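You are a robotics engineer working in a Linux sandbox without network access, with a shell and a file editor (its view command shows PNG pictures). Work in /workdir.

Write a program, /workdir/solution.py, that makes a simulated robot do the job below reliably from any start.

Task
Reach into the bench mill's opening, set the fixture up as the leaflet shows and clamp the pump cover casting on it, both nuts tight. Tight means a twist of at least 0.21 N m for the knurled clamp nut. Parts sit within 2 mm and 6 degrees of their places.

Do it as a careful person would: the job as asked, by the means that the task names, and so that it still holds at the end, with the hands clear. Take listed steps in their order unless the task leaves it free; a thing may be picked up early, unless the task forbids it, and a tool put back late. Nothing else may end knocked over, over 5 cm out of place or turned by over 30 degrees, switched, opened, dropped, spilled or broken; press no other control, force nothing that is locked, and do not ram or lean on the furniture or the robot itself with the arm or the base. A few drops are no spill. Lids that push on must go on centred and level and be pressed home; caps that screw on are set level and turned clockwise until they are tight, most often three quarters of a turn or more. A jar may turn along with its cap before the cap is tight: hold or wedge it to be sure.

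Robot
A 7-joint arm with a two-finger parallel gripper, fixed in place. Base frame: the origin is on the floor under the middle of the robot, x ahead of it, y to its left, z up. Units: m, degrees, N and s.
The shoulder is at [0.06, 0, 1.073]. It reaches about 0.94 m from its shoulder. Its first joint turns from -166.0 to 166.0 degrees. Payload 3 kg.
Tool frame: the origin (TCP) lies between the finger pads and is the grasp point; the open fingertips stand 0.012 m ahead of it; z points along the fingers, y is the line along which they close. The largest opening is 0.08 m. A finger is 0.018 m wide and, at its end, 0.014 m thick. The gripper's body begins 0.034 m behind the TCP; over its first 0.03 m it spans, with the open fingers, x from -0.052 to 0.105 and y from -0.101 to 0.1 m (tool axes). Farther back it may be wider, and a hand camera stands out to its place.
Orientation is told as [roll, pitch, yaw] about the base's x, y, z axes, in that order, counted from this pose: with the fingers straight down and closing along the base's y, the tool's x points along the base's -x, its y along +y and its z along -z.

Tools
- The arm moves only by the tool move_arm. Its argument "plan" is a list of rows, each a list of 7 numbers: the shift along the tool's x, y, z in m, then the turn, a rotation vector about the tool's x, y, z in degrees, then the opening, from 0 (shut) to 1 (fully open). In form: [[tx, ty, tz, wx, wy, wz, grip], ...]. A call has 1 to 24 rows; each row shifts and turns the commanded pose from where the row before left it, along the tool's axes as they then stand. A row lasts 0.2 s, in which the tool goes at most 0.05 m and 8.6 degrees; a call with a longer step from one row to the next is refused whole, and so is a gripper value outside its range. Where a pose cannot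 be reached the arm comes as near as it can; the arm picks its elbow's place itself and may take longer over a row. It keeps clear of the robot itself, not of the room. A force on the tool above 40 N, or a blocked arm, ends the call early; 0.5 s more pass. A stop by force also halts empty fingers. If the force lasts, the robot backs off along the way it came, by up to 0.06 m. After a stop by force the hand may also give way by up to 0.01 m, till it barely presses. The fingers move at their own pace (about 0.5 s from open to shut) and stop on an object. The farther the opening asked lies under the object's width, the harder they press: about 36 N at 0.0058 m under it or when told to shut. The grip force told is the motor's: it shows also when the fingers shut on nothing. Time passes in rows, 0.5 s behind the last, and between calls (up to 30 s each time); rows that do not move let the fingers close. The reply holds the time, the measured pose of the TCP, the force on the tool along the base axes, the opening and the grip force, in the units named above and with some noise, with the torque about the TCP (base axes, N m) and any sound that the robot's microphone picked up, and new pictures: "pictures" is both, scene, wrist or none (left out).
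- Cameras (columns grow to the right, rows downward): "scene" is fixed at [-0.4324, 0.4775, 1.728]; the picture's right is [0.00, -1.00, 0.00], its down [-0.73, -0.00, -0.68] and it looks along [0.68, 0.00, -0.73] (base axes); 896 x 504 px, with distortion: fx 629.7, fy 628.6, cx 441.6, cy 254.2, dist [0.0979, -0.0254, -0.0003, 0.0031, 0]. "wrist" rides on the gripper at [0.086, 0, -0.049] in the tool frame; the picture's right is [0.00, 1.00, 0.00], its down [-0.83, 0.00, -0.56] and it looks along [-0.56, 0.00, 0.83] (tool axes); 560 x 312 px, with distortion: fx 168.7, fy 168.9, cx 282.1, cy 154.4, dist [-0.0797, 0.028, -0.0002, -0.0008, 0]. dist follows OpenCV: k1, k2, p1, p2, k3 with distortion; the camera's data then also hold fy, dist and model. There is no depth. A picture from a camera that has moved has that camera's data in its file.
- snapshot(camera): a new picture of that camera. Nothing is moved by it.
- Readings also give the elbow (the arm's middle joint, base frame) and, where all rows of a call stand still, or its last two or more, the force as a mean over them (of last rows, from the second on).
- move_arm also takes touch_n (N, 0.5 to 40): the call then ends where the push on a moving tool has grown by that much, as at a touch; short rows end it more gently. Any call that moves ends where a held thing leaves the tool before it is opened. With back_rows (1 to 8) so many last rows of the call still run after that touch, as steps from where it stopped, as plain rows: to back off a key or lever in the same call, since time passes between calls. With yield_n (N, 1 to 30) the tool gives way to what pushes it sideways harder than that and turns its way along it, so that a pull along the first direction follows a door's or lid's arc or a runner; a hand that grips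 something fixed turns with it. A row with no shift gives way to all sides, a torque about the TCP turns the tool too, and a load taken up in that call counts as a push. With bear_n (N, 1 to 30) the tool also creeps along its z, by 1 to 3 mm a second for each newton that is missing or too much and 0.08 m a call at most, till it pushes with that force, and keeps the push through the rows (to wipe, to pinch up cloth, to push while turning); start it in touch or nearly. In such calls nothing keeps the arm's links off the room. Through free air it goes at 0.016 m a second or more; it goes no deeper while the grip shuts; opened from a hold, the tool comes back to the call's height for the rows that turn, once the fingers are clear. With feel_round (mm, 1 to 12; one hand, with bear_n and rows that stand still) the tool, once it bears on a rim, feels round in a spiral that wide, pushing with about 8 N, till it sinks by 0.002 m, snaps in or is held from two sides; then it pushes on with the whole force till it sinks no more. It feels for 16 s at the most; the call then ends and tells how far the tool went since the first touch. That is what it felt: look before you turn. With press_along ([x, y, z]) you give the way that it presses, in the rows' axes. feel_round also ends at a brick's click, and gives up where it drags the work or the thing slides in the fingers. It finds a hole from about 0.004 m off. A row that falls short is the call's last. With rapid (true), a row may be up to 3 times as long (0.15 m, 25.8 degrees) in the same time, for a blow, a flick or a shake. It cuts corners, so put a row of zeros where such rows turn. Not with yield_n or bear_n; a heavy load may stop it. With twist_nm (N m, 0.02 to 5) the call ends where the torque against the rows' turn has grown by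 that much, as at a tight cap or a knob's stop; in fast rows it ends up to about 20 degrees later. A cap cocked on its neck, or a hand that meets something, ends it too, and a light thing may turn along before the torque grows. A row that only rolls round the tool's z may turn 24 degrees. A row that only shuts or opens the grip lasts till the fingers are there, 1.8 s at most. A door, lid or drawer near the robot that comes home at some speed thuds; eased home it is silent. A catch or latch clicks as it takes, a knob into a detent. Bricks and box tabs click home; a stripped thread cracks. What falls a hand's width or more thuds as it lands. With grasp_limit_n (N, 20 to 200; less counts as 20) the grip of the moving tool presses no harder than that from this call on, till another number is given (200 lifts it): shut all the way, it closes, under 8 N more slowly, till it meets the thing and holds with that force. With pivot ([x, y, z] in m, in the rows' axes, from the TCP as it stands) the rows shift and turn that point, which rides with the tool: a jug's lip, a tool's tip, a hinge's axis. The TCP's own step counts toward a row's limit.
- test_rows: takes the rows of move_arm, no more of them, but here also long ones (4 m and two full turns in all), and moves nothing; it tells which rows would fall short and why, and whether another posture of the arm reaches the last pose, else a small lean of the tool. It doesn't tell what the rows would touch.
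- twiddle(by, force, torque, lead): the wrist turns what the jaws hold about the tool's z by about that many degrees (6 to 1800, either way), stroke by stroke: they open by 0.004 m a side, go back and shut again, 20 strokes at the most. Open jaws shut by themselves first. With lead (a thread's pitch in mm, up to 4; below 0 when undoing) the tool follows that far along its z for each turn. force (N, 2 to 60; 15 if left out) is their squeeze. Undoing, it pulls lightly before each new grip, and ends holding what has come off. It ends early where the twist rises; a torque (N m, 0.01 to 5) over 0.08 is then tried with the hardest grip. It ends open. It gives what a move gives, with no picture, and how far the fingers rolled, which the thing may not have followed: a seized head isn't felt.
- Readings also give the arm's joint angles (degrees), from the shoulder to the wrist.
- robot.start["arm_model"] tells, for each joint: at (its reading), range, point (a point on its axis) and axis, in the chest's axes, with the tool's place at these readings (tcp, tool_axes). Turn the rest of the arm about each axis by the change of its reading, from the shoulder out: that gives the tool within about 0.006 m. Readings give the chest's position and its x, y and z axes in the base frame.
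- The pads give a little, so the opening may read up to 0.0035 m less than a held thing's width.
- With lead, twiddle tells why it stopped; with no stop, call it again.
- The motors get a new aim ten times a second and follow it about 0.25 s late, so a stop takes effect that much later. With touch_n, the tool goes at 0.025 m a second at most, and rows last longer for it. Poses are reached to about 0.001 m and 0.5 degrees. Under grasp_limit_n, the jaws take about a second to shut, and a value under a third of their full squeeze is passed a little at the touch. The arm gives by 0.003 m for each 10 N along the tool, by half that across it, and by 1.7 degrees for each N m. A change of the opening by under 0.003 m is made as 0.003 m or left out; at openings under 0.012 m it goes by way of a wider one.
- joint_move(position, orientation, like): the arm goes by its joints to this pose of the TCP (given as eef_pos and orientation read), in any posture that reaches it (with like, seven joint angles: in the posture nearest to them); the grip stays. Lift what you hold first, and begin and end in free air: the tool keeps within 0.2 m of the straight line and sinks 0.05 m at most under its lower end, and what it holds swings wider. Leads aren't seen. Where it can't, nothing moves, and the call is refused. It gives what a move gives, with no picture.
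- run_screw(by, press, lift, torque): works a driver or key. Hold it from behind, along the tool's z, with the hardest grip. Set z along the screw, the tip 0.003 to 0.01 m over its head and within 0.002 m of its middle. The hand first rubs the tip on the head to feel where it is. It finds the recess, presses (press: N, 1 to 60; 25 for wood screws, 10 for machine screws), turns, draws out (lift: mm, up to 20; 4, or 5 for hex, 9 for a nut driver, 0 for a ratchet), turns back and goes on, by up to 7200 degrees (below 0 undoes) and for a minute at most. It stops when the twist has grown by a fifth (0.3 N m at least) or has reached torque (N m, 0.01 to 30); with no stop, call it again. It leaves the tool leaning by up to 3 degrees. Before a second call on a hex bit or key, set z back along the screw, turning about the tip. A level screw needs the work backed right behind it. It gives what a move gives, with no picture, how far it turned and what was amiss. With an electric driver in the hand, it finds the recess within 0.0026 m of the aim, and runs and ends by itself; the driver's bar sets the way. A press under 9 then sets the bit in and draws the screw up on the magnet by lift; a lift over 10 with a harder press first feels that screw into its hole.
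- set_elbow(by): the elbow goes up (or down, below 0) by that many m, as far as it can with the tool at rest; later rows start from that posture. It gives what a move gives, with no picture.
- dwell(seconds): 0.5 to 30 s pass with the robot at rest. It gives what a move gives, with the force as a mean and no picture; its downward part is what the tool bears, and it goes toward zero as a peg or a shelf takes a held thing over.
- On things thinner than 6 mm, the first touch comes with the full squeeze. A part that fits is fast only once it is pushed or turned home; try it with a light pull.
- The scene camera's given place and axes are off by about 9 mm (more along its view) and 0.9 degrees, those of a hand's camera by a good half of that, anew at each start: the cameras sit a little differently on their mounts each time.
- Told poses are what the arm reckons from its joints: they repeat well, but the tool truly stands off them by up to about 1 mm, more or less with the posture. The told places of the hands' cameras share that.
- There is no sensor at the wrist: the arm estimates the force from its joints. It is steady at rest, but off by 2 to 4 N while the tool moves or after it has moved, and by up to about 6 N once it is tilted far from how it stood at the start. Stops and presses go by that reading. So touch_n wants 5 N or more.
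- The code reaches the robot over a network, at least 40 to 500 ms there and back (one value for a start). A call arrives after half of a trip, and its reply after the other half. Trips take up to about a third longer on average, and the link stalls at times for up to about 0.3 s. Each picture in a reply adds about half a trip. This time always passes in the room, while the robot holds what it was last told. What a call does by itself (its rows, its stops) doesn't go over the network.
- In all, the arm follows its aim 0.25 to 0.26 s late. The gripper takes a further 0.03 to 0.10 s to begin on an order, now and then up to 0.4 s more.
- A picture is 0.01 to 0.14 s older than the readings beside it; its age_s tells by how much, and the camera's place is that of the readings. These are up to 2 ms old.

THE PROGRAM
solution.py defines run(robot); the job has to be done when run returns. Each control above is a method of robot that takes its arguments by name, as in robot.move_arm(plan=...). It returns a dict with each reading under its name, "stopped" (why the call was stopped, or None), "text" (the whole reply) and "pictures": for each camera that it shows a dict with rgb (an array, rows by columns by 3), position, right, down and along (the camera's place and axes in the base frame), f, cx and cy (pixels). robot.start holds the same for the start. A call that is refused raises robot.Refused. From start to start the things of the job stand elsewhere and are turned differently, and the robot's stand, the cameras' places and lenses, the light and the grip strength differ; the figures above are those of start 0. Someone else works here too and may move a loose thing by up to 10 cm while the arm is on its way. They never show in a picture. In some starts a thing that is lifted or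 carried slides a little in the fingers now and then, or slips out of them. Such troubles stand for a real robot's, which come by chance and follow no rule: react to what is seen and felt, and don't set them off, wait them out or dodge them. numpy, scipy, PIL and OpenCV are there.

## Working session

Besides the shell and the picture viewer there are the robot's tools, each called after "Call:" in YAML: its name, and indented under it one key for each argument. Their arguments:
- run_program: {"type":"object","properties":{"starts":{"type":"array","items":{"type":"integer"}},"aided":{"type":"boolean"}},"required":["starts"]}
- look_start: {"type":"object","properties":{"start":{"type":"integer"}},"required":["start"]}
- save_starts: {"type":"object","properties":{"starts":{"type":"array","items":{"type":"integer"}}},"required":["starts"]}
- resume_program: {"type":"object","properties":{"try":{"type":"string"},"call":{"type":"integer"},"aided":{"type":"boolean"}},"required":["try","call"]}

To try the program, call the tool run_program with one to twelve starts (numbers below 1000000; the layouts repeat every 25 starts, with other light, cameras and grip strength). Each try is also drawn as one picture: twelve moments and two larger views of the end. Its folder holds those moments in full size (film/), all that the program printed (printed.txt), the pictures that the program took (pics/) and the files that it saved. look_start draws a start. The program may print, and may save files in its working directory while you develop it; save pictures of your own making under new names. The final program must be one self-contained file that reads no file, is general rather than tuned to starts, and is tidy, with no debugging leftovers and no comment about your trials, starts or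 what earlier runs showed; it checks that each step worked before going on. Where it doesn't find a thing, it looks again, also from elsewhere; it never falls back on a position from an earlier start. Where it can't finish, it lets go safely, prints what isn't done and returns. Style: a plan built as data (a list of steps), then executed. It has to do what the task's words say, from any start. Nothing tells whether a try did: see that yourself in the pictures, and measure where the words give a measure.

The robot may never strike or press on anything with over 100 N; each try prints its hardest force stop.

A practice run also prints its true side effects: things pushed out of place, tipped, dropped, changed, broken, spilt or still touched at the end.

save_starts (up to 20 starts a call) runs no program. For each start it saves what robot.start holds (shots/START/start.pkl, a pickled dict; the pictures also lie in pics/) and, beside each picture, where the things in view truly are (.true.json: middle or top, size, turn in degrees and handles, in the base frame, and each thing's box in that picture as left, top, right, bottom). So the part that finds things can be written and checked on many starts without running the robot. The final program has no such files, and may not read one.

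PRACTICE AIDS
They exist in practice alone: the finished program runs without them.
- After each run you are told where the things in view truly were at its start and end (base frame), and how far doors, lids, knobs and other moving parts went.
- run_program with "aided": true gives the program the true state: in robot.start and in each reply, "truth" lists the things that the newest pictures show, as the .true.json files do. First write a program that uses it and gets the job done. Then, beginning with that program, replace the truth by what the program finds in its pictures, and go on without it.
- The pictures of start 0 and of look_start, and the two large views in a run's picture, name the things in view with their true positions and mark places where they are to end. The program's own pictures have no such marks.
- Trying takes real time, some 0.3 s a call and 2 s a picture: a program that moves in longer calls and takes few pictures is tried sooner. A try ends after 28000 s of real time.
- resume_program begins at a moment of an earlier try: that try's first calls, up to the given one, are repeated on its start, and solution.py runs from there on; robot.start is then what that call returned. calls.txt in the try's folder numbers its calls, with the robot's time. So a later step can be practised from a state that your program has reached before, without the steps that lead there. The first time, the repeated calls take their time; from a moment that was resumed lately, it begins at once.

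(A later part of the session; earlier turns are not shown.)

```bash
cd /workdir/dev; cat src/g_vision.py src/i_stock.py
```

```text
# ---------------------------------------------------------------- matching shapes to pictures

FREE = np.array([0.01, 0.01, 0.01, 0.3, 0.3, 0.3])
LEVEL = FREE * [1, 1, 1e-5, 1e-5, 1e-5, 1]
STEPS = np.arange(-12, 13) / 12
COMPASS = circle(1.0, 0.0, 16)[:8]


class Outline:
    """The edges of a posed shape that a view should show, and the picture's edges near them."""

    def __init__(self, shape, pose, view, blockers, search):
        eye = apply(inverse(pose), view.eye)
        middle, span, one, other = shape.edges.swapaxes(0, 1)
        facing = [((eye - middle) * normal).sum(1) > 0 for normal in (one, other)]
        rim = facing[0] != facing[1]
        keep = np.flatnonzero(rim | (facing[0] & facing[1] & shape.edge_sharp))
        keep = keep[~shape.solids.hide(eye, middle[keep])]
        points = apply(pose, middle[keep])
        shown = view.frames(points) & ~blockers.hide(view.eye, points)
        self.share = shown.mean() if len(shown) else 0.0
        keep, self.points = keep[shown], points[shown]
        if len(keep) < 8:
            self.share = 0.0
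            return
        pixels = view.project(self.points)
        self.lens = np.stack([view.project(self.points + 1e-4 * axis) - pixels
                              for axis in np.eye(3)], 2) / 1e-4
        along = np.einsum("nij,nj->ni", self.lens, span[keep] @ pose[:3, :3].T)
        outward = unit(one[keep] + other[keep])
        across = unit(along) @ [[0, 1], [-1, 0]]
        side = np.einsum("ni,nij,nj->n", across, self.lens, outward @ pose[:3, :3].T)
        across *= np.where(side < 0, -1, 1)[:, None]
        self.pull = np.einsum("ni,nij->nj", across, self.lens)
        self.weight = np.linalg.norm(along, axis=1) * np.where(rim[keep], 1.0, 0.6)
        self.offsets = STEPS * max(3.0, search * np.median(np.linalg.norm(self.pull, axis=1)))
        lines = pixels[:, None] + self.offsets[:, None] * across[:, None]
        self.likely = self.edge_profile(view, lines, across)
        if shape.painted:
            beyond = middle[keep] + 0.0008 * outward
            outer = rim[keep] & shape.edge_painted[keep] & ~shape.painted.hide(eye, 2 * beyond - eye)
            inner_ink, outer_ink = (read(view.inks[shape.colour], lines + way * across[:, None])
                                    for way in (-2, 2))
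            fits = inner_ink * (1 - 0.6 * outer_ink)
            self.likely *= np.where(outer[:, None], 0.15 + 0.85 * fits, 1)
        else:
            inside, outside = (read(view.pallor, lines + way * across[:, None]) for way in (-3, 2))
            self.likely += 0.7 * (1 - self.likely) * ramp(inside - outside, 0.02, 0.08) * rim[keep, None]

    def edge_profile(self, view, lines, across):
        """Along each line, how surely an edge of the right direction crosses there."""
        x, y = (read(slope, lines) for slope in view.slopes)
        c, s = across.T[:, :, None, None]
        power = np.maximum(((x * c + y * s) ** 2 - (y * c - x * s) ** 2).sum(2), 1e-6)
        width = 2 * int(np.ceil(1.0 / (self.offsets[1] - self.offsets[0]))) + 1
        return power / (power + 1) * (power / ndimage.maximum_filter1d(power, width, 1)) ** 4

    def agreement(self):
        near = np.exp(-0.5 * (self.offsets / 0.8) ** 2)
        return (self.likely * near).max(1)


class Matcher:
    """Fits poses of a shape to the edges in some views."""

    def __init__(self, world, shape, views, hiding=()):
        self.shape, self.views = shape, views
        fixed = world.solids.each + [planes for part in hiding for planes in part.planes()]
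        self.blockers = [Solids(view.hand + fixed) for view in views]

    def outlines(self, pose, search):
        outlines = [Outline(self.shape, pose, view, blockers, search)
                    for view, blockers in zip(self.views, self.blockers)]
        return [outline for outline in outlines if outline.share > 0.15]

    def share(self, pose):
        """How much of the shape is in plain view, summed over the views."""
        return sum(outline.share for outline in self.outlines(pose, 0.0))

    def score(self, pose):
        """The share of the shape's edges that the pictures bear out, on all of its sides."""
        outlines = self.outlines(pose, 0.0)
        if not outlines:
            return 0.0
        shares = np.array([o.share for o in outlines])
        pulls = [(unit(o.pull) @ COMPASS.T) ** 2 * o.weight[:, None] / o.weight.sum() for o in outlines]
        borne = np.array([o.agreement() @ p for o, p in zip(outlines, pulls)])
        shown = np.array([p.sum(0) for p in pulls])
        weakest_side = np.min(shares @ borne / (shares @ shown))
        each_view = np.exp(np.average(np.log(borne.sum(1) / shown.sum(1) + 0.01), weights=shares))
        return float((weakest_side + each_view) / 2 * min(1.0, shares.sum() / 0.6))

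    def colour_covered(self, pose):
        """How much of the shape's colour in the pictures falls within its silhouette."""
        total = 0.0
        for view in self.views:
            ink = view.inks[self.shape.colour]
            inside = np.zeros(ink.shape, np.uint8)
            for lump in self.shape.lumps:
                cv2.fillConvexPoly(inside, cv2.convexHull(np.int32(view.project(apply(pose, lump)).round())), 1)
            total += (ink[inside > 0] - 0.25).sum()
        return max(total, 0.0)

    def refine(self, pose, freedom, searches, axes=np.eye(3), pivot=None):
        """Moves a pose onto the pictures' edges; freedom gives its play along and about axes."""
        for search in searches:
            outlines = self.outlines(pose, search)
            if not outlines:
                break
            middle = apply(pose, self.shape.middle if pivot is None else pivot)
            lever = np.vstack([np.c_[o.pull @ axes, np.cross(o.points - middle, o.pull) @ axes]
                               for o in outlines]) * freedom
            likely = np.vstack([o.likely for o in outlines])
            offsets = np.vstack([np.tile(o.offsets, (len(o.likely), 1)) for o in outlines])
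            weight = np.concatenate([o.weight for o in outlines])
            step = np.zeros(6)
            for spread in (0.6, 0.45, 0.35, 0.28, 0.22, 0.22):
                sigma = spread * offsets[:, -1:]
                belief = likely * np.exp(-0.5 * ((offsets - (lever @ step)[:, None]) / sigma) ** 2)
                total = belief.sum(1) + 1e-9
                trust = weight * total / (total + 0.5) / sigma[:, 0] ** 2
                aim = (belief * offsets).sum(1) / total
                step = np.linalg.solve((lever.T * trust) @ lever + 4 * np.eye(6), lever.T @ (trust * aim))
            move = (step * freedom).reshape(2, 3) @ axes.T
            pose = shift(middle + move[0]) @ twist(move[1]) @ shift(-middle) @ pose
        return pose


def posed(shape, middle, yaw=0.0, tilt=0.0, roll=0.0):
    return shift(middle) @ turn(Z, yaw) @ turn(Y, tilt) @ turn(X, roll) @ shift(-shape.middle)


def set_on(shape, pose, floor):
    """The pose moved up or down until the shape's lowest point is at a height."""
    return shift(0, 0, floor - apply(pose, shape.corners)[:, 2].min()) @ pose


def uneven(world, point, radius, others=()):
    """Whether anything near a point could keep a part from resting level."""
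    around = np.vstack([point + circle(radius * k, 0, 16) for k in (0.5, 1.0)])
    return bool(np.ptp(world.floor_under(around)) > 0 or abs(point[1] - BENCH_RIGHT) < radius
                or any(part.distance(around).min() < 0.002 for part in others))


def misfit(world, shape, pose, others):
    """How far a pose sinks into the furniture or other parts, or floats over them."""
    points = apply(pose, shape.points)
    if shape in SPIGOTED and lean_of(pose) < 45 and world.sockets_near(apply(pose, SPIGOT_LENGTH * Z), 0.006):
        points = points[shape.points[:, 2] > SPIGOT_LENGTH - 0.0001]
    lowest = min(thing.distance(points).min() for thing in (world, *others))
    on_peg = shape is WASHER and any(np.linalg.norm(peg - pose[:3, 3]) < 0.004 for peg in world.pegs)
    return 0.0 if on_peg else abs(float(lowest))


def resting_poses(world, shape, point, others):
    """How a shape might rest at a point: pairs of a pose and the play that it has."""
    floors = set(world.floor_under(point + circle(0.007, 0, 8)).tolist())
    tops = [apply(part.pose, lump) for part in others if part.fitted for lump in part.shape.lumps]
    floors |= {round(top[:, 2].max(), 4) for top in tops
               if np.linalg.norm((top - point)[:, :2], axis=1).min() < max(shape.reach, np.ptp(top[:, 0]) / 2)}
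    if shape is WASHER:
        floors = {peg[2] for peg in world.pegs if np.linalg.norm((peg - point)[:2]) < 0.01} or floors
    yaws = range(0, 360, 30 if shape.spins else 20)
    level, leaning = [(0, 0, 0)] if shape.spins else [(yaw, 0, 0) for yaw in yaws], []
    if shape in (*SPIGOTED, NUT):
        level += [(yaw, 90, 0) for yaw in yaws] + [(0, 180, 0)] * (shape in (PAD, NUT))
    if shape is NUT:
        level += [(yaw, 46, 0) for yaw in yaws]
    if shape is CLAMP:
        level += [(yaw, 0, 90) for yaw in yaws]
    if shape is NUT and uneven(world, point, shape.reach, others):
        leaning = [(yaw, tilt, 0) for yaw in range(0, 360, 45) for tilt in (45, 135)]
    if shape is CLAMP and uneven(world, point, shape.reach, others):
        leaning = [(yaw, 0, roll) for yaw in yaws for roll in (-42, 42)]
    poses = [(set_on(shape, posed(shape, point, *angles), floor), freedom) for floor in floors
             for group, freedom in ((level, LEVEL), (leaning, FREE)) for angles in group]
    for mouth in world.sockets_near(point, 0.016) if shape in SPIGOTED else ():
        poses.append((shift(mouth - SPIGOT_LENGTH * Z), LEVEL))
        poses += [(shift(mouth) @ turn(Z, yaw) @ turn(Y, 20) @ shift(0, 0, -0.007), FREE) for yaw in yaws[::2]]
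    if shape is PIN:
        poses += [(pose @ shift(0, 0, along), freedom) for pose, freedom in poses
                  for along in (-0.013, 0.013) if lean_of(pose) > 45]
    return poses


def alike(shape, one, other, distance, angle):
    """Whether two poses of a shape have about the same middle and the same axis."""
    apart = np.linalg.norm(apply(one, shape.middle) - apply(other, shape.middle))
    return apart < distance and angle_between(one[:, 2], other[:, 2]) < angle


def match(world, shape, point, views, others=(), earlier=()):
    """The part of a shape that best explains the pictures near a point.

    Earlier poses are tried too, and are trusted to have something to rest on.
    """
    others = [part for part in others if part.distance(point) < 0.08]
    matcher = Matcher(world, shape, views, others)

    def rated(pose, level, leeway=0.0025):
        excess = max(0, misfit(world, shape, pose, others) - leeway)
        excess += 0.01 * any(mirage.shape is shape and alike(shape, mirage.pose, pose, 0.006, 30)
                             for mirage in world.mirages)
        return Part(shape, pose, matcher.score(pose) - 40 * excess - (300 * excess) ** 2, level)

    wide = max(0.007, shape.reach / 2.5)
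    trials = [rated(matcher.refine(pose, freedom, [wide, wide / 2]), freedom is LEVEL, 0.006)
              for pose, freedom in resting_poses(world, shape, point, others)]
    trials.sort(key=lambda part: -part.score)
    found = []
    for trial in [t for t in trials if t.level][:4] + [t for t in trials if not t.level][:3]:
        pose = matcher.refine(trial.pose, LEVEL if trial.level else FREE, [wide / 2, 0.003, 0.0])
        if trial.level:
            found.append(rated(pose, True))
        if shape is not WASHER and uneven(world, apply(pose, shape.middle), shape.reach, others):
            found.append(rated(matcher.refine(pose, FREE, [0.006, 0.003, 0.0, 0.0]), False))
    for part in earlier:
        pose = matcher.refine(part.pose, LEVEL if part.level else FREE, [0.004, 0.002, 0.0])
        found.append(rated(pose, part.level, 1.0 if gap_between(pose, part.pose)[0] < 0.004 else 0.0025))
    merits = np.array([part.score for part in found])
    if shape.painted and shape.spins:
        covered = np.array([matcher.colour_covered(part.pose) for part in found])
        merits += 0.3 * covered / (covered.max() + 1)
    best = found[merits.argmax()]
    plain = [part.level and (merit > merits.max() - 0.03 or alike(shape, part.pose, best.pose, 0.003,
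                                                                  10 if shape.spins else 3.5))
             for part, merit in zip(found, merits)]
    return found[np.argmax(merits + 100 * np.array(plain))]


def ink_maps(world, views, grid):
    """For each colour, how well the views agree that it is at each point of a grid."""
    sums, weights = {}, np.full(grid.shape[:2], 10.0)
    for view in views:
        distance = np.linalg.norm(grid - view.eye, axis=-1)
        shown = view.frames(grid) & (distance < 0.4)
        if shown.any():
            shown[shown] = ~Solids(view.hand + world.solids.each).hide(view.eye, grid[shown])
        weight = shown / np.maximum(distance, 0.2) ** 4
        weights += weight
        for colour, ink in view.inks.items():
            sums[colour] = sums.get(colour, 0) + weight * view.sample(ink, grid)
    return {colour: np.float32(total / weights) for colour, total in sums.items()}


def blobs(ink, grid, size):
    """Points of a grid where an ink gathers in spots of about a size, the clearest first."""
    cells = size / (grid[1, 0, 0] - grid[0, 0, 0])
    near, around = (cv2.GaussianBlur(ink, (0, 0), cells * k) for k in (0.6, 1.8))
    spots = near - 0.7 * around
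    peaks = (spots == ndimage.maximum_filter(spots, int(cells) * 2 + 3)) & (spots > 0.04)
    return grid[peaks][np.argsort(-spots[peaks])]


def best_views(world, views, point, count=3):
    """The nearest views that show a point."""
    shown = [view for view in views if view.frames(point)
             and not Solids(view.hand + world.solids.each).hide(view.eye, point)[0]]
    return sorted(shown, key=lambda view: np.linalg.norm(view.eye - point))[:count]


def find_boards(world, views):
    """Fits the two loose parts boards, which lie left and right of the mill."""
    world.boards = []
    world.rebuild()
    grid = level_grid(np.arange(-0.33, 0.14, 0.005), np.arange(-0.56, 0.56, 0.005), BOARD_Z)
    white = cv2.GaussianBlur(ink_maps(world, views, grid)["white"], (0, 0), 10)
    for shape, side in ((LEFT_BOARD, 1), (RIGHT_BOARD, -1)):
        point = grid.reshape(-1, 3)[np.argmax(white * (side * grid[..., 1] > MILL_SIDE))]
        matcher = Matcher(world, shape, best_views(world, views, point, 4))
        poses = [matcher.refine(shift(point[0], point[1], BENCH_Z) @ turn(Z, yaw), LEVEL,
                                [0.03, 0.02, 0.008, 0.003, 0.0]) for yaw in range(-45, 46, 15)]
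        pose = max(poses, key=matcher.score)
        if matcher.score(pose) > 0.2:
            world.boards.append(Part(shape, pose, matcher.score(pose)))
    world.rebuild()


def bench_colour(views):
    """The logarithm of the bench's colour, from a strip of it that is mostly bare."""
    strip = level_grid(np.arange(-0.24, 0.1, 0.01), np.arange(0.42, 0.55, 0.01), BENCH_Z)
    return np.log(np.median(np.vstack([view.sample(view.rgb, strip)[view.frames(strip)]
                                       for view in views]), 0) + 12)


class Chart:
    """Where some views show each colour of part, on the bench and perhaps in the mill."""

    def __init__(self, world, views, inside_mill):
        self.world, self.inside_mill = world, inside_mill
        self.grid = level_grid(np.arange(-0.29, 0.2, 0.003), np.arange(-0.58, 0.62, 0.003), 0.0)
        floor = world.floor_under(self.grid)
        self.grid[..., 2] = floor + 0.012
        self.searched = (((floor <= BOARD_Z) | inside_mill) & (self.grid[..., 0] > BENCH_FRONT - 0.003)
                         & (world.distance(self.grid + 0.006 * Z) > 0.002))
        self.inks = ink_maps(world, views, self.grid)

    def spots(self, shape):
        """Points where a part of a shape may be, the likeliest first."""
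        size = shape.reach / 2.5 if shape.painted else 0.009
        points = [point for point in blobs(self.inks[shape.colour] * self.searched, self.grid, size)
                  if all(part.distance(point) > 0.005 for part in self.world.parts)]
        marks = self.world.pegs + self.world.sockets + [np.r_[xy, PLATE_Z] for xy in STUDS]
        marks += [corner for board in self.world.boards for corner in apply(board.pose, board.shape.corners)]
        if not shape.painted:
            points.sort(key=lambda p: any(np.linalg.norm((mark - p)[:2]) < 0.011 for mark in marks))
        if shape is WASHER:
            points = [peg + 0.003 * Z for peg in self.world.pegs] + points
        return points


# ---------------------------------------------------------------- finding the parts

BENCH_SPOTS = [(-0.21, -0.1), (-0.17, -0.33), (-0.06, -0.27), (0.08, -0.33), (-0.04, -0.41),
               (-0.21, 0.08), (-0.17, 0.25), (-0.05, 0.24), (0.08, 0.26), (0.03, 0.42),
               (-0.08, 0.48), (-0.19, 0.42)]
MILL_SPOTS = [(-0.1, 0.13), (0.04, 0.14), (-0.1, 0.0), (0.08, 0.0), (0.04, -0.14), (-0.1, -0.13)]
PLAIN_SCORE, CLOSE_SCORE = 0.5, 0.34


def examine(hand, shape, point, others, earlier=()):
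    """The best match for a shape near a point, from two close looks."""
    views = [hand.look_at(point, 0.13, steepest=15)]
    with suppress(Trouble):
        views.append(hand.look_at(point, 0.13, away_from=point - views[0].eye, steepest=30))
    return match(hand.world, shape, point, views, others, earlier)


def missing(world, shape):
    return KIT[shape] - sum(part.shape is shape for part in world.parts)


def add_if_clear(world, part):
    """Notes a part, if one like it is missing and its place is not taken."""
    taken = any(other.distance(part.points()).min() < -0.003 or other.distance(part.middle) < 0
                for other in world.parts)
    if missing(world, part.shape) and not taken:
        world.parts.append(part)


def find_kind(hand, shape, chart, views):
    """Notes the parts of one shape: plain ones from the survey, doubtful ones after a closer look."""
    def worth_a_look(point):
        return missing(world, shape) and all(part.distance(point) > 0.003 for part in world.parts)

    world, doubtful, examined = hand.world, [], []
    for rank, point in enumerate(chart.spots(shape)[:4 * missing(world, shape) + 4]):
        if worth_a_look(point):
            part = match(world, shape, point, best_views(world, views, point), world.parts)
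            if part.score > PLAIN_SCORE and shape is not PIN:
                add_if_clear(world, part)
            else:
                doubtful.append((rank / 50 - part.score, part.middle if part.score > 0.3 else point))
    for _, point in sorted(doubtful, key=lambda spot: spot[0])[:2 * missing(world, shape) + 3]:
        if worth_a_look(point):
            with suppress(Trouble):
                examined.append(examine(hand, shape, point, world.parts))
                if examined[-1].score > PLAIN_SCORE - 0.05:
                    add_if_clear(world, examined[-1])
    for part in sorted(examined, key=lambda part: -part.score):
        if part.score > CLOSE_SCORE:
            add_if_clear(world, part)


def take_stock(hand):
    """Finds the boards and the parts that are missing, looking again from elsewhere if need be."""
    world = hand.world
    for attempt in range(3):
        spots = [(*xy, BOARD_Z) for xy in BENCH_SPOTS] + [(*xy, 0.81) for xy in MILL_SPOTS] * (attempt > 0)
        aside = apply(turn(Z, 130 * world.surveys), X) * 0.03 * (world.surveys > 0)
        world.surveys += 1
        views = []
        for spot in spots:
            with suppress(Trouble):
                views.append(hand.look_at(spot + aside, 0.21, steepest=8 + 10 * attempt))
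        if hand.rig.bench_colour is None:
            hand.rig.bench_colour = bench_colour(views)
        if attempt == 0 or len(world.boards) < 2:
            find_boards(world, views)
        chart = Chart(world, views, inside_mill=attempt > 0)
        for shape in KIT:
            if missing(world, shape):
                find_kind(hand, shape, chart, views)
        if not any(missing(world, shape) for shape in KIT):
            return
```

```bash
cd /workdir/dev; cat src/j_grasp.py src/j_shove.py
```

```text
# ---------------------------------------------------------------- choosing how to hold a part

PAD_MIDDLE, PAD_HALF = np.array([0, 0, 0.0025]), np.array([0.009, 1, 0.0095])
APPROACH = 0.045


@dataclass(eq=False)
class Grasp:
    """The tool's pose in a part's frame, and the part's width between the fingers.

    In a rough grasp the part may turn as the fingers close, the more so the greater the
    doubt: it serves only to move the part.
    """
    tool: np.ndarray
    width: float
    cost: float
    rough: bool = False
    doubt: float = 0.0


def pinches(bottom, top, pitch):
    """Tool poses at a pitch whose pads touch enough of a stretch of a part's axis, with costs."""
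    line = np.linspace((0, 0, bottom), (0, 0, top), 40)
    asides = (0.0, 0.004, -0.004, 0.008, -0.008) if abs(pitch) > 12 else (0.0,)
    for aside, z in product(asides, np.arange(bottom - 0.0075, top + 0.01, 0.002)):
        tool = hand_at((aside, 0, z), 0, pitch)
        local = apply(inverse(tool), line)
        touching = local[box_distance(local, PAD_MIDDLE, PAD_HALF) < 0]
        length = len(touching) / len(line) * (top - bottom)
        if length > min(0.006, 0.8 * (top - bottom)) and touching[:, 2].mean() > 0.002:
            short = max(0, 1 - length / min(0.011, 0.9 * (top - bottom)))
            yield tool, abs(pitch) / 12 + 100 * abs(touching[:, 0].mean()) + 3 * short


@lru_cache(maxsize=None)
def grasps_of(shape):
    """The ways to pinch a shape, the best first; for a round one, only those from one side."""
    grasps = []
    along = (0.0, 0.014, -0.014, 0.026, -0.026) if shape is CLAMP else (0.0,)
    yaws = (0,) if shape.spins else (0, 180) if shape is CLAMP else range(0, 360, 15)
    pitches = range(-150, 151, 5) if shape.spins else range(-60, 61, 10)
    for (rank, (bottom, top, width)), pitch in product(enumerate(shape.grips), pitches):
        for (tool, cost), x, yaw in product(pinches(bottom, top, pitch), along, yaws):
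            pose = shift(x, 0, 0) @ turn(Z, yaw) @ tool
            if hand_distance(apply(inverse(pose), shape.points), width + 0.005, 0.003) > 0.002:
                grasps.append(Grasp(pose, width, cost + 1.5 * rank + 50 * abs(x)))
    return sorted(grasps, key=lambda grasp: grasp.cost)


def pinched_span(local, half_width=0.009, depth=FINGERTIP - 0.001):
    """How far a part's points (tool frame) that the pads sweep reach toward each finger."""
    y = local[(np.abs(local[:, 0]) < half_width) & (local[:, 2] < depth), 1]
    return np.array([y.max(), -y.min()]) if len(y) else np.zeros(2)


def rough_grasp(world, part, tool, points):
    """The grasp that comes of centring a tool on a part, as low as it may go; None if it would slip."""
    for _ in range(3):
        sides = pinched_span(apply(inverse(tool), points))
        tool = tool @ shift(0, (sides[0] - sides[1]) / 2, 0)
        g = sides.sum() / 2
        tips = apply(tool, box_corners((-0.009, 0.009), (g, g + 0.0185, -g, -g - 0.0185), [FINGERTIP]))
        spare = (tips[:, 2] - world.floor_under(tips)).min() - 0.0006
        tool = shift(0, 0, -min(spare, apply(tool, PAD_MIDDLE)[2] - part.middle[2])) @ tool
    local = apply(inverse(tool), points)
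    sides = pinched_span(local)
    slope = (pinched_span(local, depth=FINGERTIP + 0.003) - sides).max() / 0.004
    skew = (pinched_span(local, half_width=0.013) - sides).max() / 0.004
    if slope > 0.6 or skew > 1.2 or not 0.008 < sides.sum() < FULL_OPENING - 0.01 or np.ptp(sides) > 0.002:
        return None
    shallow = (sides - pinched_span(local, depth=FINGERTIP - 0.005)).max() / 0.004
    doubt = slope + skew
    return Grasp(inverse(part.pose) @ tool, sides.sum(), 3 * doubt + min(shallow, 2), True, doubt)


def rough_grasps(world, part):
    """The ways to close the fingers on a part as it lies, the best first."""
    shape, grasps = part.shape, []
    points = apply(part.pose, shape.skin)
    alongs = (0.0, 0.014, -0.014, 0.026, -0.026) if shape is CLAMP else (0.0,)
    for along, yaw, pitch, roll in product(alongs, range(0, 360, 10), (0, 17, -17, 34, -34), (0, 11, -11, 22, -22)):
        tool = hand_at(apply(part.pose, shape.middle + along * X), yaw, pitch) @ turn(X, roll)
        grasp = rough_grasp(world, part, tool @ shift(0, 0, -0.007), points)
        if grasp:
            grasp.cost += 60 * abs(along) + abs(pitch) / 25 + abs(roll) / 20
            grasps.append(grasp)
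    return sorted(grasps, key=lambda grasp: grasp.cost)


def spins_of(shape, pose, step=15):
    """The poses that look the same as a part's pose; the first has its y axis level."""
    if not shape.spins:
        return [pose]
    level = pose @ turn(Z, heading_of(pose[2, :2]) if lean_of(pose) > 0.5 else 0)
    return [level @ turn(Z, angle) for angle in range(0, 360, step)]


def backed_off(poses, distance):
    """Tool poses drawn back as nearly upward as fingers can go that straddle a part."""
    poses = np.array(poses)
    closing = poses[..., :3, 1]
    poses[..., :3, 3] += distance * unit(Z - closing * closing[..., 2:])
    return poses


def stand_costs(hand, poses, opening, without):
    """How awkward each tool pose and the way out of it are; infinite where they can't be had."""
    world, costs = hand.world, np.full(len(poses), np.inf)
    free = np.flatnonzero((poses[:, 2, 2] < -0.35) & (np.abs(poses[:, 2, 1]) < 0.5))
    below = world.hand_room(poses[free], opening, without, 0.003)
    free, below = free[below > 0.0003], below[below > 0.0003]
    if not len(free):
        return costs
    poses = poses[free]
    beside = np.min([world.hand_room(backed_off(poses, gone), opening, without, 0.008)
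                     for gone in (0.004, 0.02, APPROACH)], axis=0)
    joints, limits = hand.posture(np.vstack([poses, backed_off(poses, APPROACH)]))
    limits, links = (values.reshape(2, -1).min(0) for values in (limits, hand.link_room(joints)))
    cost = ((0.004 / np.maximum(beside, 1e-4)) ** 2 + 0.0004 / below
            + np.maximum(0, 20 - limits) / 10 + poses[:, 2, 2] + 1)
    for snag in world.snags:
        cost += 6 * (np.abs(poses - snag)[:, :3] < (0.2, 0.2, 0.2, 0.008)).all((1, 2))
    costs[free] = np.where((beside > 0.001) & (limits > 2) & (links > 0.003), cost, np.inf)
    return costs


@dataclass
class Carry:
    """A grasp, the part's pose for taking it so, and its pose where it is left."""
    grasp: Grasp
    start: np.ndarray
    end: np.ndarray
    cost: float


class Planner:
    """Looks for ways to carry one part, as though some others were not there."""

    def __init__(self, hand, part, without=(), grasps=None):
        self.hand, self.part, self.without = hand, part, (part, *without)
        self.grasps = grasps_of(part.shape) if grasps is None else grasps
        self.starts = np.array(spins_of(part.shape, part.pose) if grasps is None else [part.pose])
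        self.known = {}

    def taking(self, grasp):
        if grasp not in self.known:
            self.known[grasp] = stand_costs(self.hand, self.starts @ grasp.tool,
                                            grasp.width + 0.007, self.without)
        return self.known[grasp]

    def carry_to(self, ends, extra=0.0, worst=20.0):
        """The least awkward carry to one of some poses, each with an extra cost, or None."""
        best, ends = None, np.array(ends)
        for grasp in self.grasps:
            if grasp.cost + 0.8 > worst or not len(ends):
                break
            taking = self.taking(grasp)
            if grasp.cost + taking.min() + 0.4 > worst:
                continue
            leaving = extra + stand_costs(self.hand, ends @ grasp.tool, grasp.width + 0.005, (self.part,))
            cost = grasp.cost + taking.min() + leaving.min()
            if cost < worst:
                best, worst = Carry(grasp, self.starts[taking.argmin()], ends[leaving.argmin()], cost), cost
        return best


def free_spots(world, part):
    """Level places with room all round, some on the bench and some on the boards, with costs."""
    grid = level_grid(np.arange(-0.19, 0.08, 0.01), np.arange(-0.39, 0.49, 0.01), 0.0).reshape(-1, 3)
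    grid = grid[np.abs(grid[:, 1]) > MILL_SIDE + 0.055]
    grid[:, 2] = world.floor_under(grid)
    flat = np.ptp(world.floor_under(grid[:, None] + circle(part.shape.reach + 0.006)), axis=1) == 0
    flat &= cKDTree(world.sockets).query(grid)[0] > 0.022
    things = np.vstack([other.points() for other in world.parts if other is not part] + world.pegs + [-X])
    room = cKDTree(things[:, :2]).query(grid[:, :2])[0] - part.shape.reach
    costs = 0.02 / np.maximum(room, 1e-4) + 2 * np.linalg.norm(grid - part.middle, axis=1)
    spots = []
    for k in np.argsort(costs):
        alike = [spot for spot, _ in spots if spot[2] == grid[k, 2]]
        apart = all(np.linalg.norm(grid[k] - spot) > 0.06 for spot in alike)
        if flat[k] and room[k] > 0.008 and len(alike) < 4 and apart:
            spots.append((grid[k], costs[k]))
    return spots


def resting_places(hand, part, tilts):
    """Poses in which a part could be put down at some tilts and taken again, and their costs."""
    shape, poses, costs = part.shape, [], []
    for (spot, cost), yaw in product(free_spots(hand.world, part), range(0, 360, 30)):
        lying = 45 < tilts[0] < 135
        again = [hand_at(spot + 0.018 * Z, yaw + side, pitch) for side, pitch in
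                 (((0, 50), (180, -33)) if lying else product(range(0, 360, 180 if shape is CLAMP else 90), [0]))]
        cost += stand_costs(hand, np.array(again), shape.grips[0, 2] + 0.007, (part,)).min()
        for tilt in tilts if np.isfinite(cost) else ():
            pose = set_on(shape, posed(shape, spot, yaw, tilt), spot[2])
            sides = [pose, pose @ turn(Z, 180)] if tilt else [pose]
            poses += sides
            costs += [cost + abs(tilt - tilts[0]) / 4] * len(sides)
    return np.reshape(poses, (-1, 4, 4)), np.array(costs)


def tilts_for(part):
    """Tilts at which to put a part down, from those that help most to the one that it has."""
    lean, choices = lean_of(part.pose), []
    if lean < 115:
        choices.append((0, 5) if part.shape.spins else (0,))
    if part.shape.spins and lean > 60:
        choices.append((90, 96) if lean > 115 else (90,))
    if part.shape is NUT and 25 < lean < 60:
        choices.append((46,))
    return choices + [(180,)] * (lean > 135)


def open_places(hand, part):
    """Poses in which a part could be left as it lies, or levelled a little, to be taken from any side."""
    shape, poses, costs = part.shape, [], []
    lean = lean_of(part.pose)
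    rights = [0] + [by for by in (10, 20, 30, 40) if by < lean + 5 and (lean < 60 or shape is CLAMP)]
    attitude = shift(-part.middle) @ part.pose
    for spot, cost in free_spots(hand.world, part):
        again = np.array([hand_at(spot + 0.018 * Z, yaw) for yaw in range(0, 360, 30)])
        again = stand_costs(hand, again, shape.grips[0, 2] + 0.007, (part,)).reshape(2, -1).min(0)
        for yaw, by in product(range(0, 360, 45), rights):
            pose = shift(spot) @ turn(Z, yaw) @ turn(np.cross(part.pose[:3, 2], Z), by) @ attitude
            poses.append(set_on(shape, pose, spot[2]))
            costs.append(cost + np.minimum(again, 8).mean() + (rights[-1] - by) / (10 if lean < 60 else 1))
    return np.reshape(poses, (-1, 4, 4)), np.array(costs)


def plan_moving(hand, part):
    """A rough carry that leaves a part in the open."""
    planner = Planner(hand, part, grasps=rough_grasps(hand.world, part))
    return planner.carry_to(*open_places(hand, part), worst=30.0)


def plan_tidying(planner, aside=False):
    """A carry that leaves a part in the open, as nearly upright as can be unless it only goes aside."""
    for tilts in tilts_for(planner.part)[::-1 if aside else 1]:
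        carry = planner.carry_to(*resting_places(planner.hand, planner.part, tilts), worst=30.0)
        if carry:
            return carry
    return None


# ---------------------------------------------------------------- shoving what cannot be gripped

@dataclass
class Stroke:
    """The tool's way as it presses on a part with shut fingers, or rakes it with open ones."""
    start: np.ndarray
    end: np.ndarray
    pressing: bool
    cost: float


def moved_by(pose, steps):
    return np.array([shift(step) @ pose for step in steps])


def awkwardness(hand, part, point):
    """How hemmed in and how far off a part would be with its middle at a point."""
    probes = [hand_at(point + 0.008 * Z, yaw, pitch) for yaw in range(0, 360, 30) for pitch in (-25, 0, 25)]
    blocked = np.isinf(stand_costs(hand, np.array(probes), part.shape.grips[0, 2] + 0.007, (part,)))
    inside = hand.world.floor_under(point) > BOARD_Z
    return 10 * blocked.mean() + 15 * np.linalg.norm((point - (-0.125 * X if inside else hand.arm.shoulder))[:2])


def useful_pulls(hand, part):
    """Level shifts that would leave a part less awkward to take, and the change that each makes."""
    world, pulls, changes = hand.world, [], []
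    now = awkwardness(hand, part, part.middle)
    lifted = shift(0, 0, 0.004) @ part.pose
    room = min(world.part_room(part, lifted)[0], 0.002) - 0.001
    for pull in np.vstack([circle(length, 0, 16) for length in (0.025, 0.05, 0.08)]):
        way = np.linspace(0, 1, 9)[:, None] * pull
        level = np.ptp(world.floor_under(part.middle + way[:, None] + circle(0.005, 0, 8))) == 0
        safe = (part.middle + pull)[0] > min(BENCH_FRONT + 0.04, part.middle[0]) - 0.001
        if level and safe and world.part_room(part, moved_by(lifted, way)).min() > room:
            pulls.append(pull)
            changes.append(awkwardness(hand, part, part.middle + pull) - now)
    return [(pulls[k], changes[k]) for k in np.argsort(changes)[:12] if changes[k] < -0.3]


@lru_cache(maxsize=None)
def pressing_attitudes():
    """Tool orientations that lean by up to 60 degrees, every way and with every spin."""
    return np.array([turn(Z, way) @ turn(Y, lean) @ turn(Z, spin - way) @ FINGERS_DOWN
                     for lean in range(0, 61, 5) for way in range(0, 360 if lean else 1, 15)
                     for spin in range(0, 360, 15)])


@lru_cache(maxsize=None)
def raking_attitudes():
    """Tool orientations in which the fingers close roughly along y."""
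    return np.array([hand_at((0, 0, 0), yaw, pitch) @ turn(X, roll) for yaw, pitch, roll in
                     product(range(-20, 21, 5), range(-44, 45, 2), range(-12, 13, 3))])


def touches(hand, attitudes, corners, spot, side, opening, without):
    """The best tool poses that bring to a spot those of some corners that are farthest to a side."""
    poses = attitudes.copy()
    corners = corners @ poses[:, :3, :3].swapaxes(1, 2)
    leading = (corners @ side > (corners @ side).max(1, keepdims=True) - 0.0005)[..., None]
    poses[:, :3, 3] = spot - (corners * leading).sum(1) / leading.sum(1)
    costs = stand_costs(hand, poses, opening, without) + 4 * (poses[:, 2, 2] + 1)
    return [(poses[k], costs[k]) for k in np.argsort(costs)[:12] if np.isfinite(costs[k])]


def pressing_strokes(hand, part, pulls):
    """Strokes with the shut fingertips on the flat top of a part."""
    points = apply(part.pose, part.shape.skin)
    top = points[points[:, 2] > points[:, 2].max() - 0.0005]
    centre, nearest = top.mean(0), top[np.linalg.norm(top - hand.arm.shoulder, axis=1).argmin()]
    tips = box_corners((-0.009, 0.009), (-0.0145, 0.0145), [FINGERTIP])
    for spot in (centre, nearest + 0.006 * unit(centre - nearest)):
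        for start, cost in touches(hand, pressing_attitudes(), tips, spot, -Z, 0.0, (part,)):
            cost += 40 * np.linalg.norm(spot - centre)
            for pull, change in pulls:
                way = moved_by(start, [pull / 2, pull])
                yield Stroke(start, way[1], True, cost + change + stand_costs(hand, way, 0.0, (part,)).max())


def raking_strokes(hand, part, pulls):
    """Strokes with one finger of the open hand behind a part, as low as may be."""
    world, above, points = hand.world, part.middle + 0.02 * Z, part.points()
    side = unit(world.distance(above - 0.002 * np.eye(3)) - world.distance(above + 0.002 * np.eye(3)))
    floor, top = points[:, 2].min(), points[:, 2].max()
    heights = np.arange(top - 0.003, floor + 0.002, -0.004)
    for (pull, change), finger, out in product(pulls[:3], (1, -1), (0.0, 0.004)):
        attitudes = turn(Z, heading_of(pull) + 90 * finger) @ raking_attitudes()
        tip = box_corners((-0.009, 0.009), [finger * FULL_OPENING / 2], [FINGERTIP])
        behind = ((part.middle - points) @ unit(pull)).max() + 0.002
        for height in heights:
            spot = np.r_[(part.middle - out * side - behind * unit(pull))[:2], height]
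            starts = touches(hand, attitudes, tip, spot, side, FULL_OPENING, ())
            if not starts:
                break
            for (start, cost), drop in product(starts[:4], np.arange(0, height - floor, 0.003)):
                way = moved_by(start, np.outer((0.25, 0.5, 1.0), pull - drop * Z))
                along = 2 * change + stand_costs(hand, way, FULL_OPENING, (part,)).max()
                yield Stroke(start, way[-1], False, cost + along + 200 * (2 * (height - floor) - drop + out))


def plan_shoving(hand, part):
    """The best stroke that draws a part toward the open, or None."""
    pulls = useful_pulls(hand, part)
    flat = part.shape not in SPIGOTED and not 3 < lean_of(part.pose) < 177
    for strokes in [pressing_strokes] * flat + [raking_strokes] if pulls else ():
        best = min(strokes(hand, part, pulls), key=lambda stroke: stroke.cost, default=None)
        if best and np.isfinite(best.cost):
            return best
    return None
```

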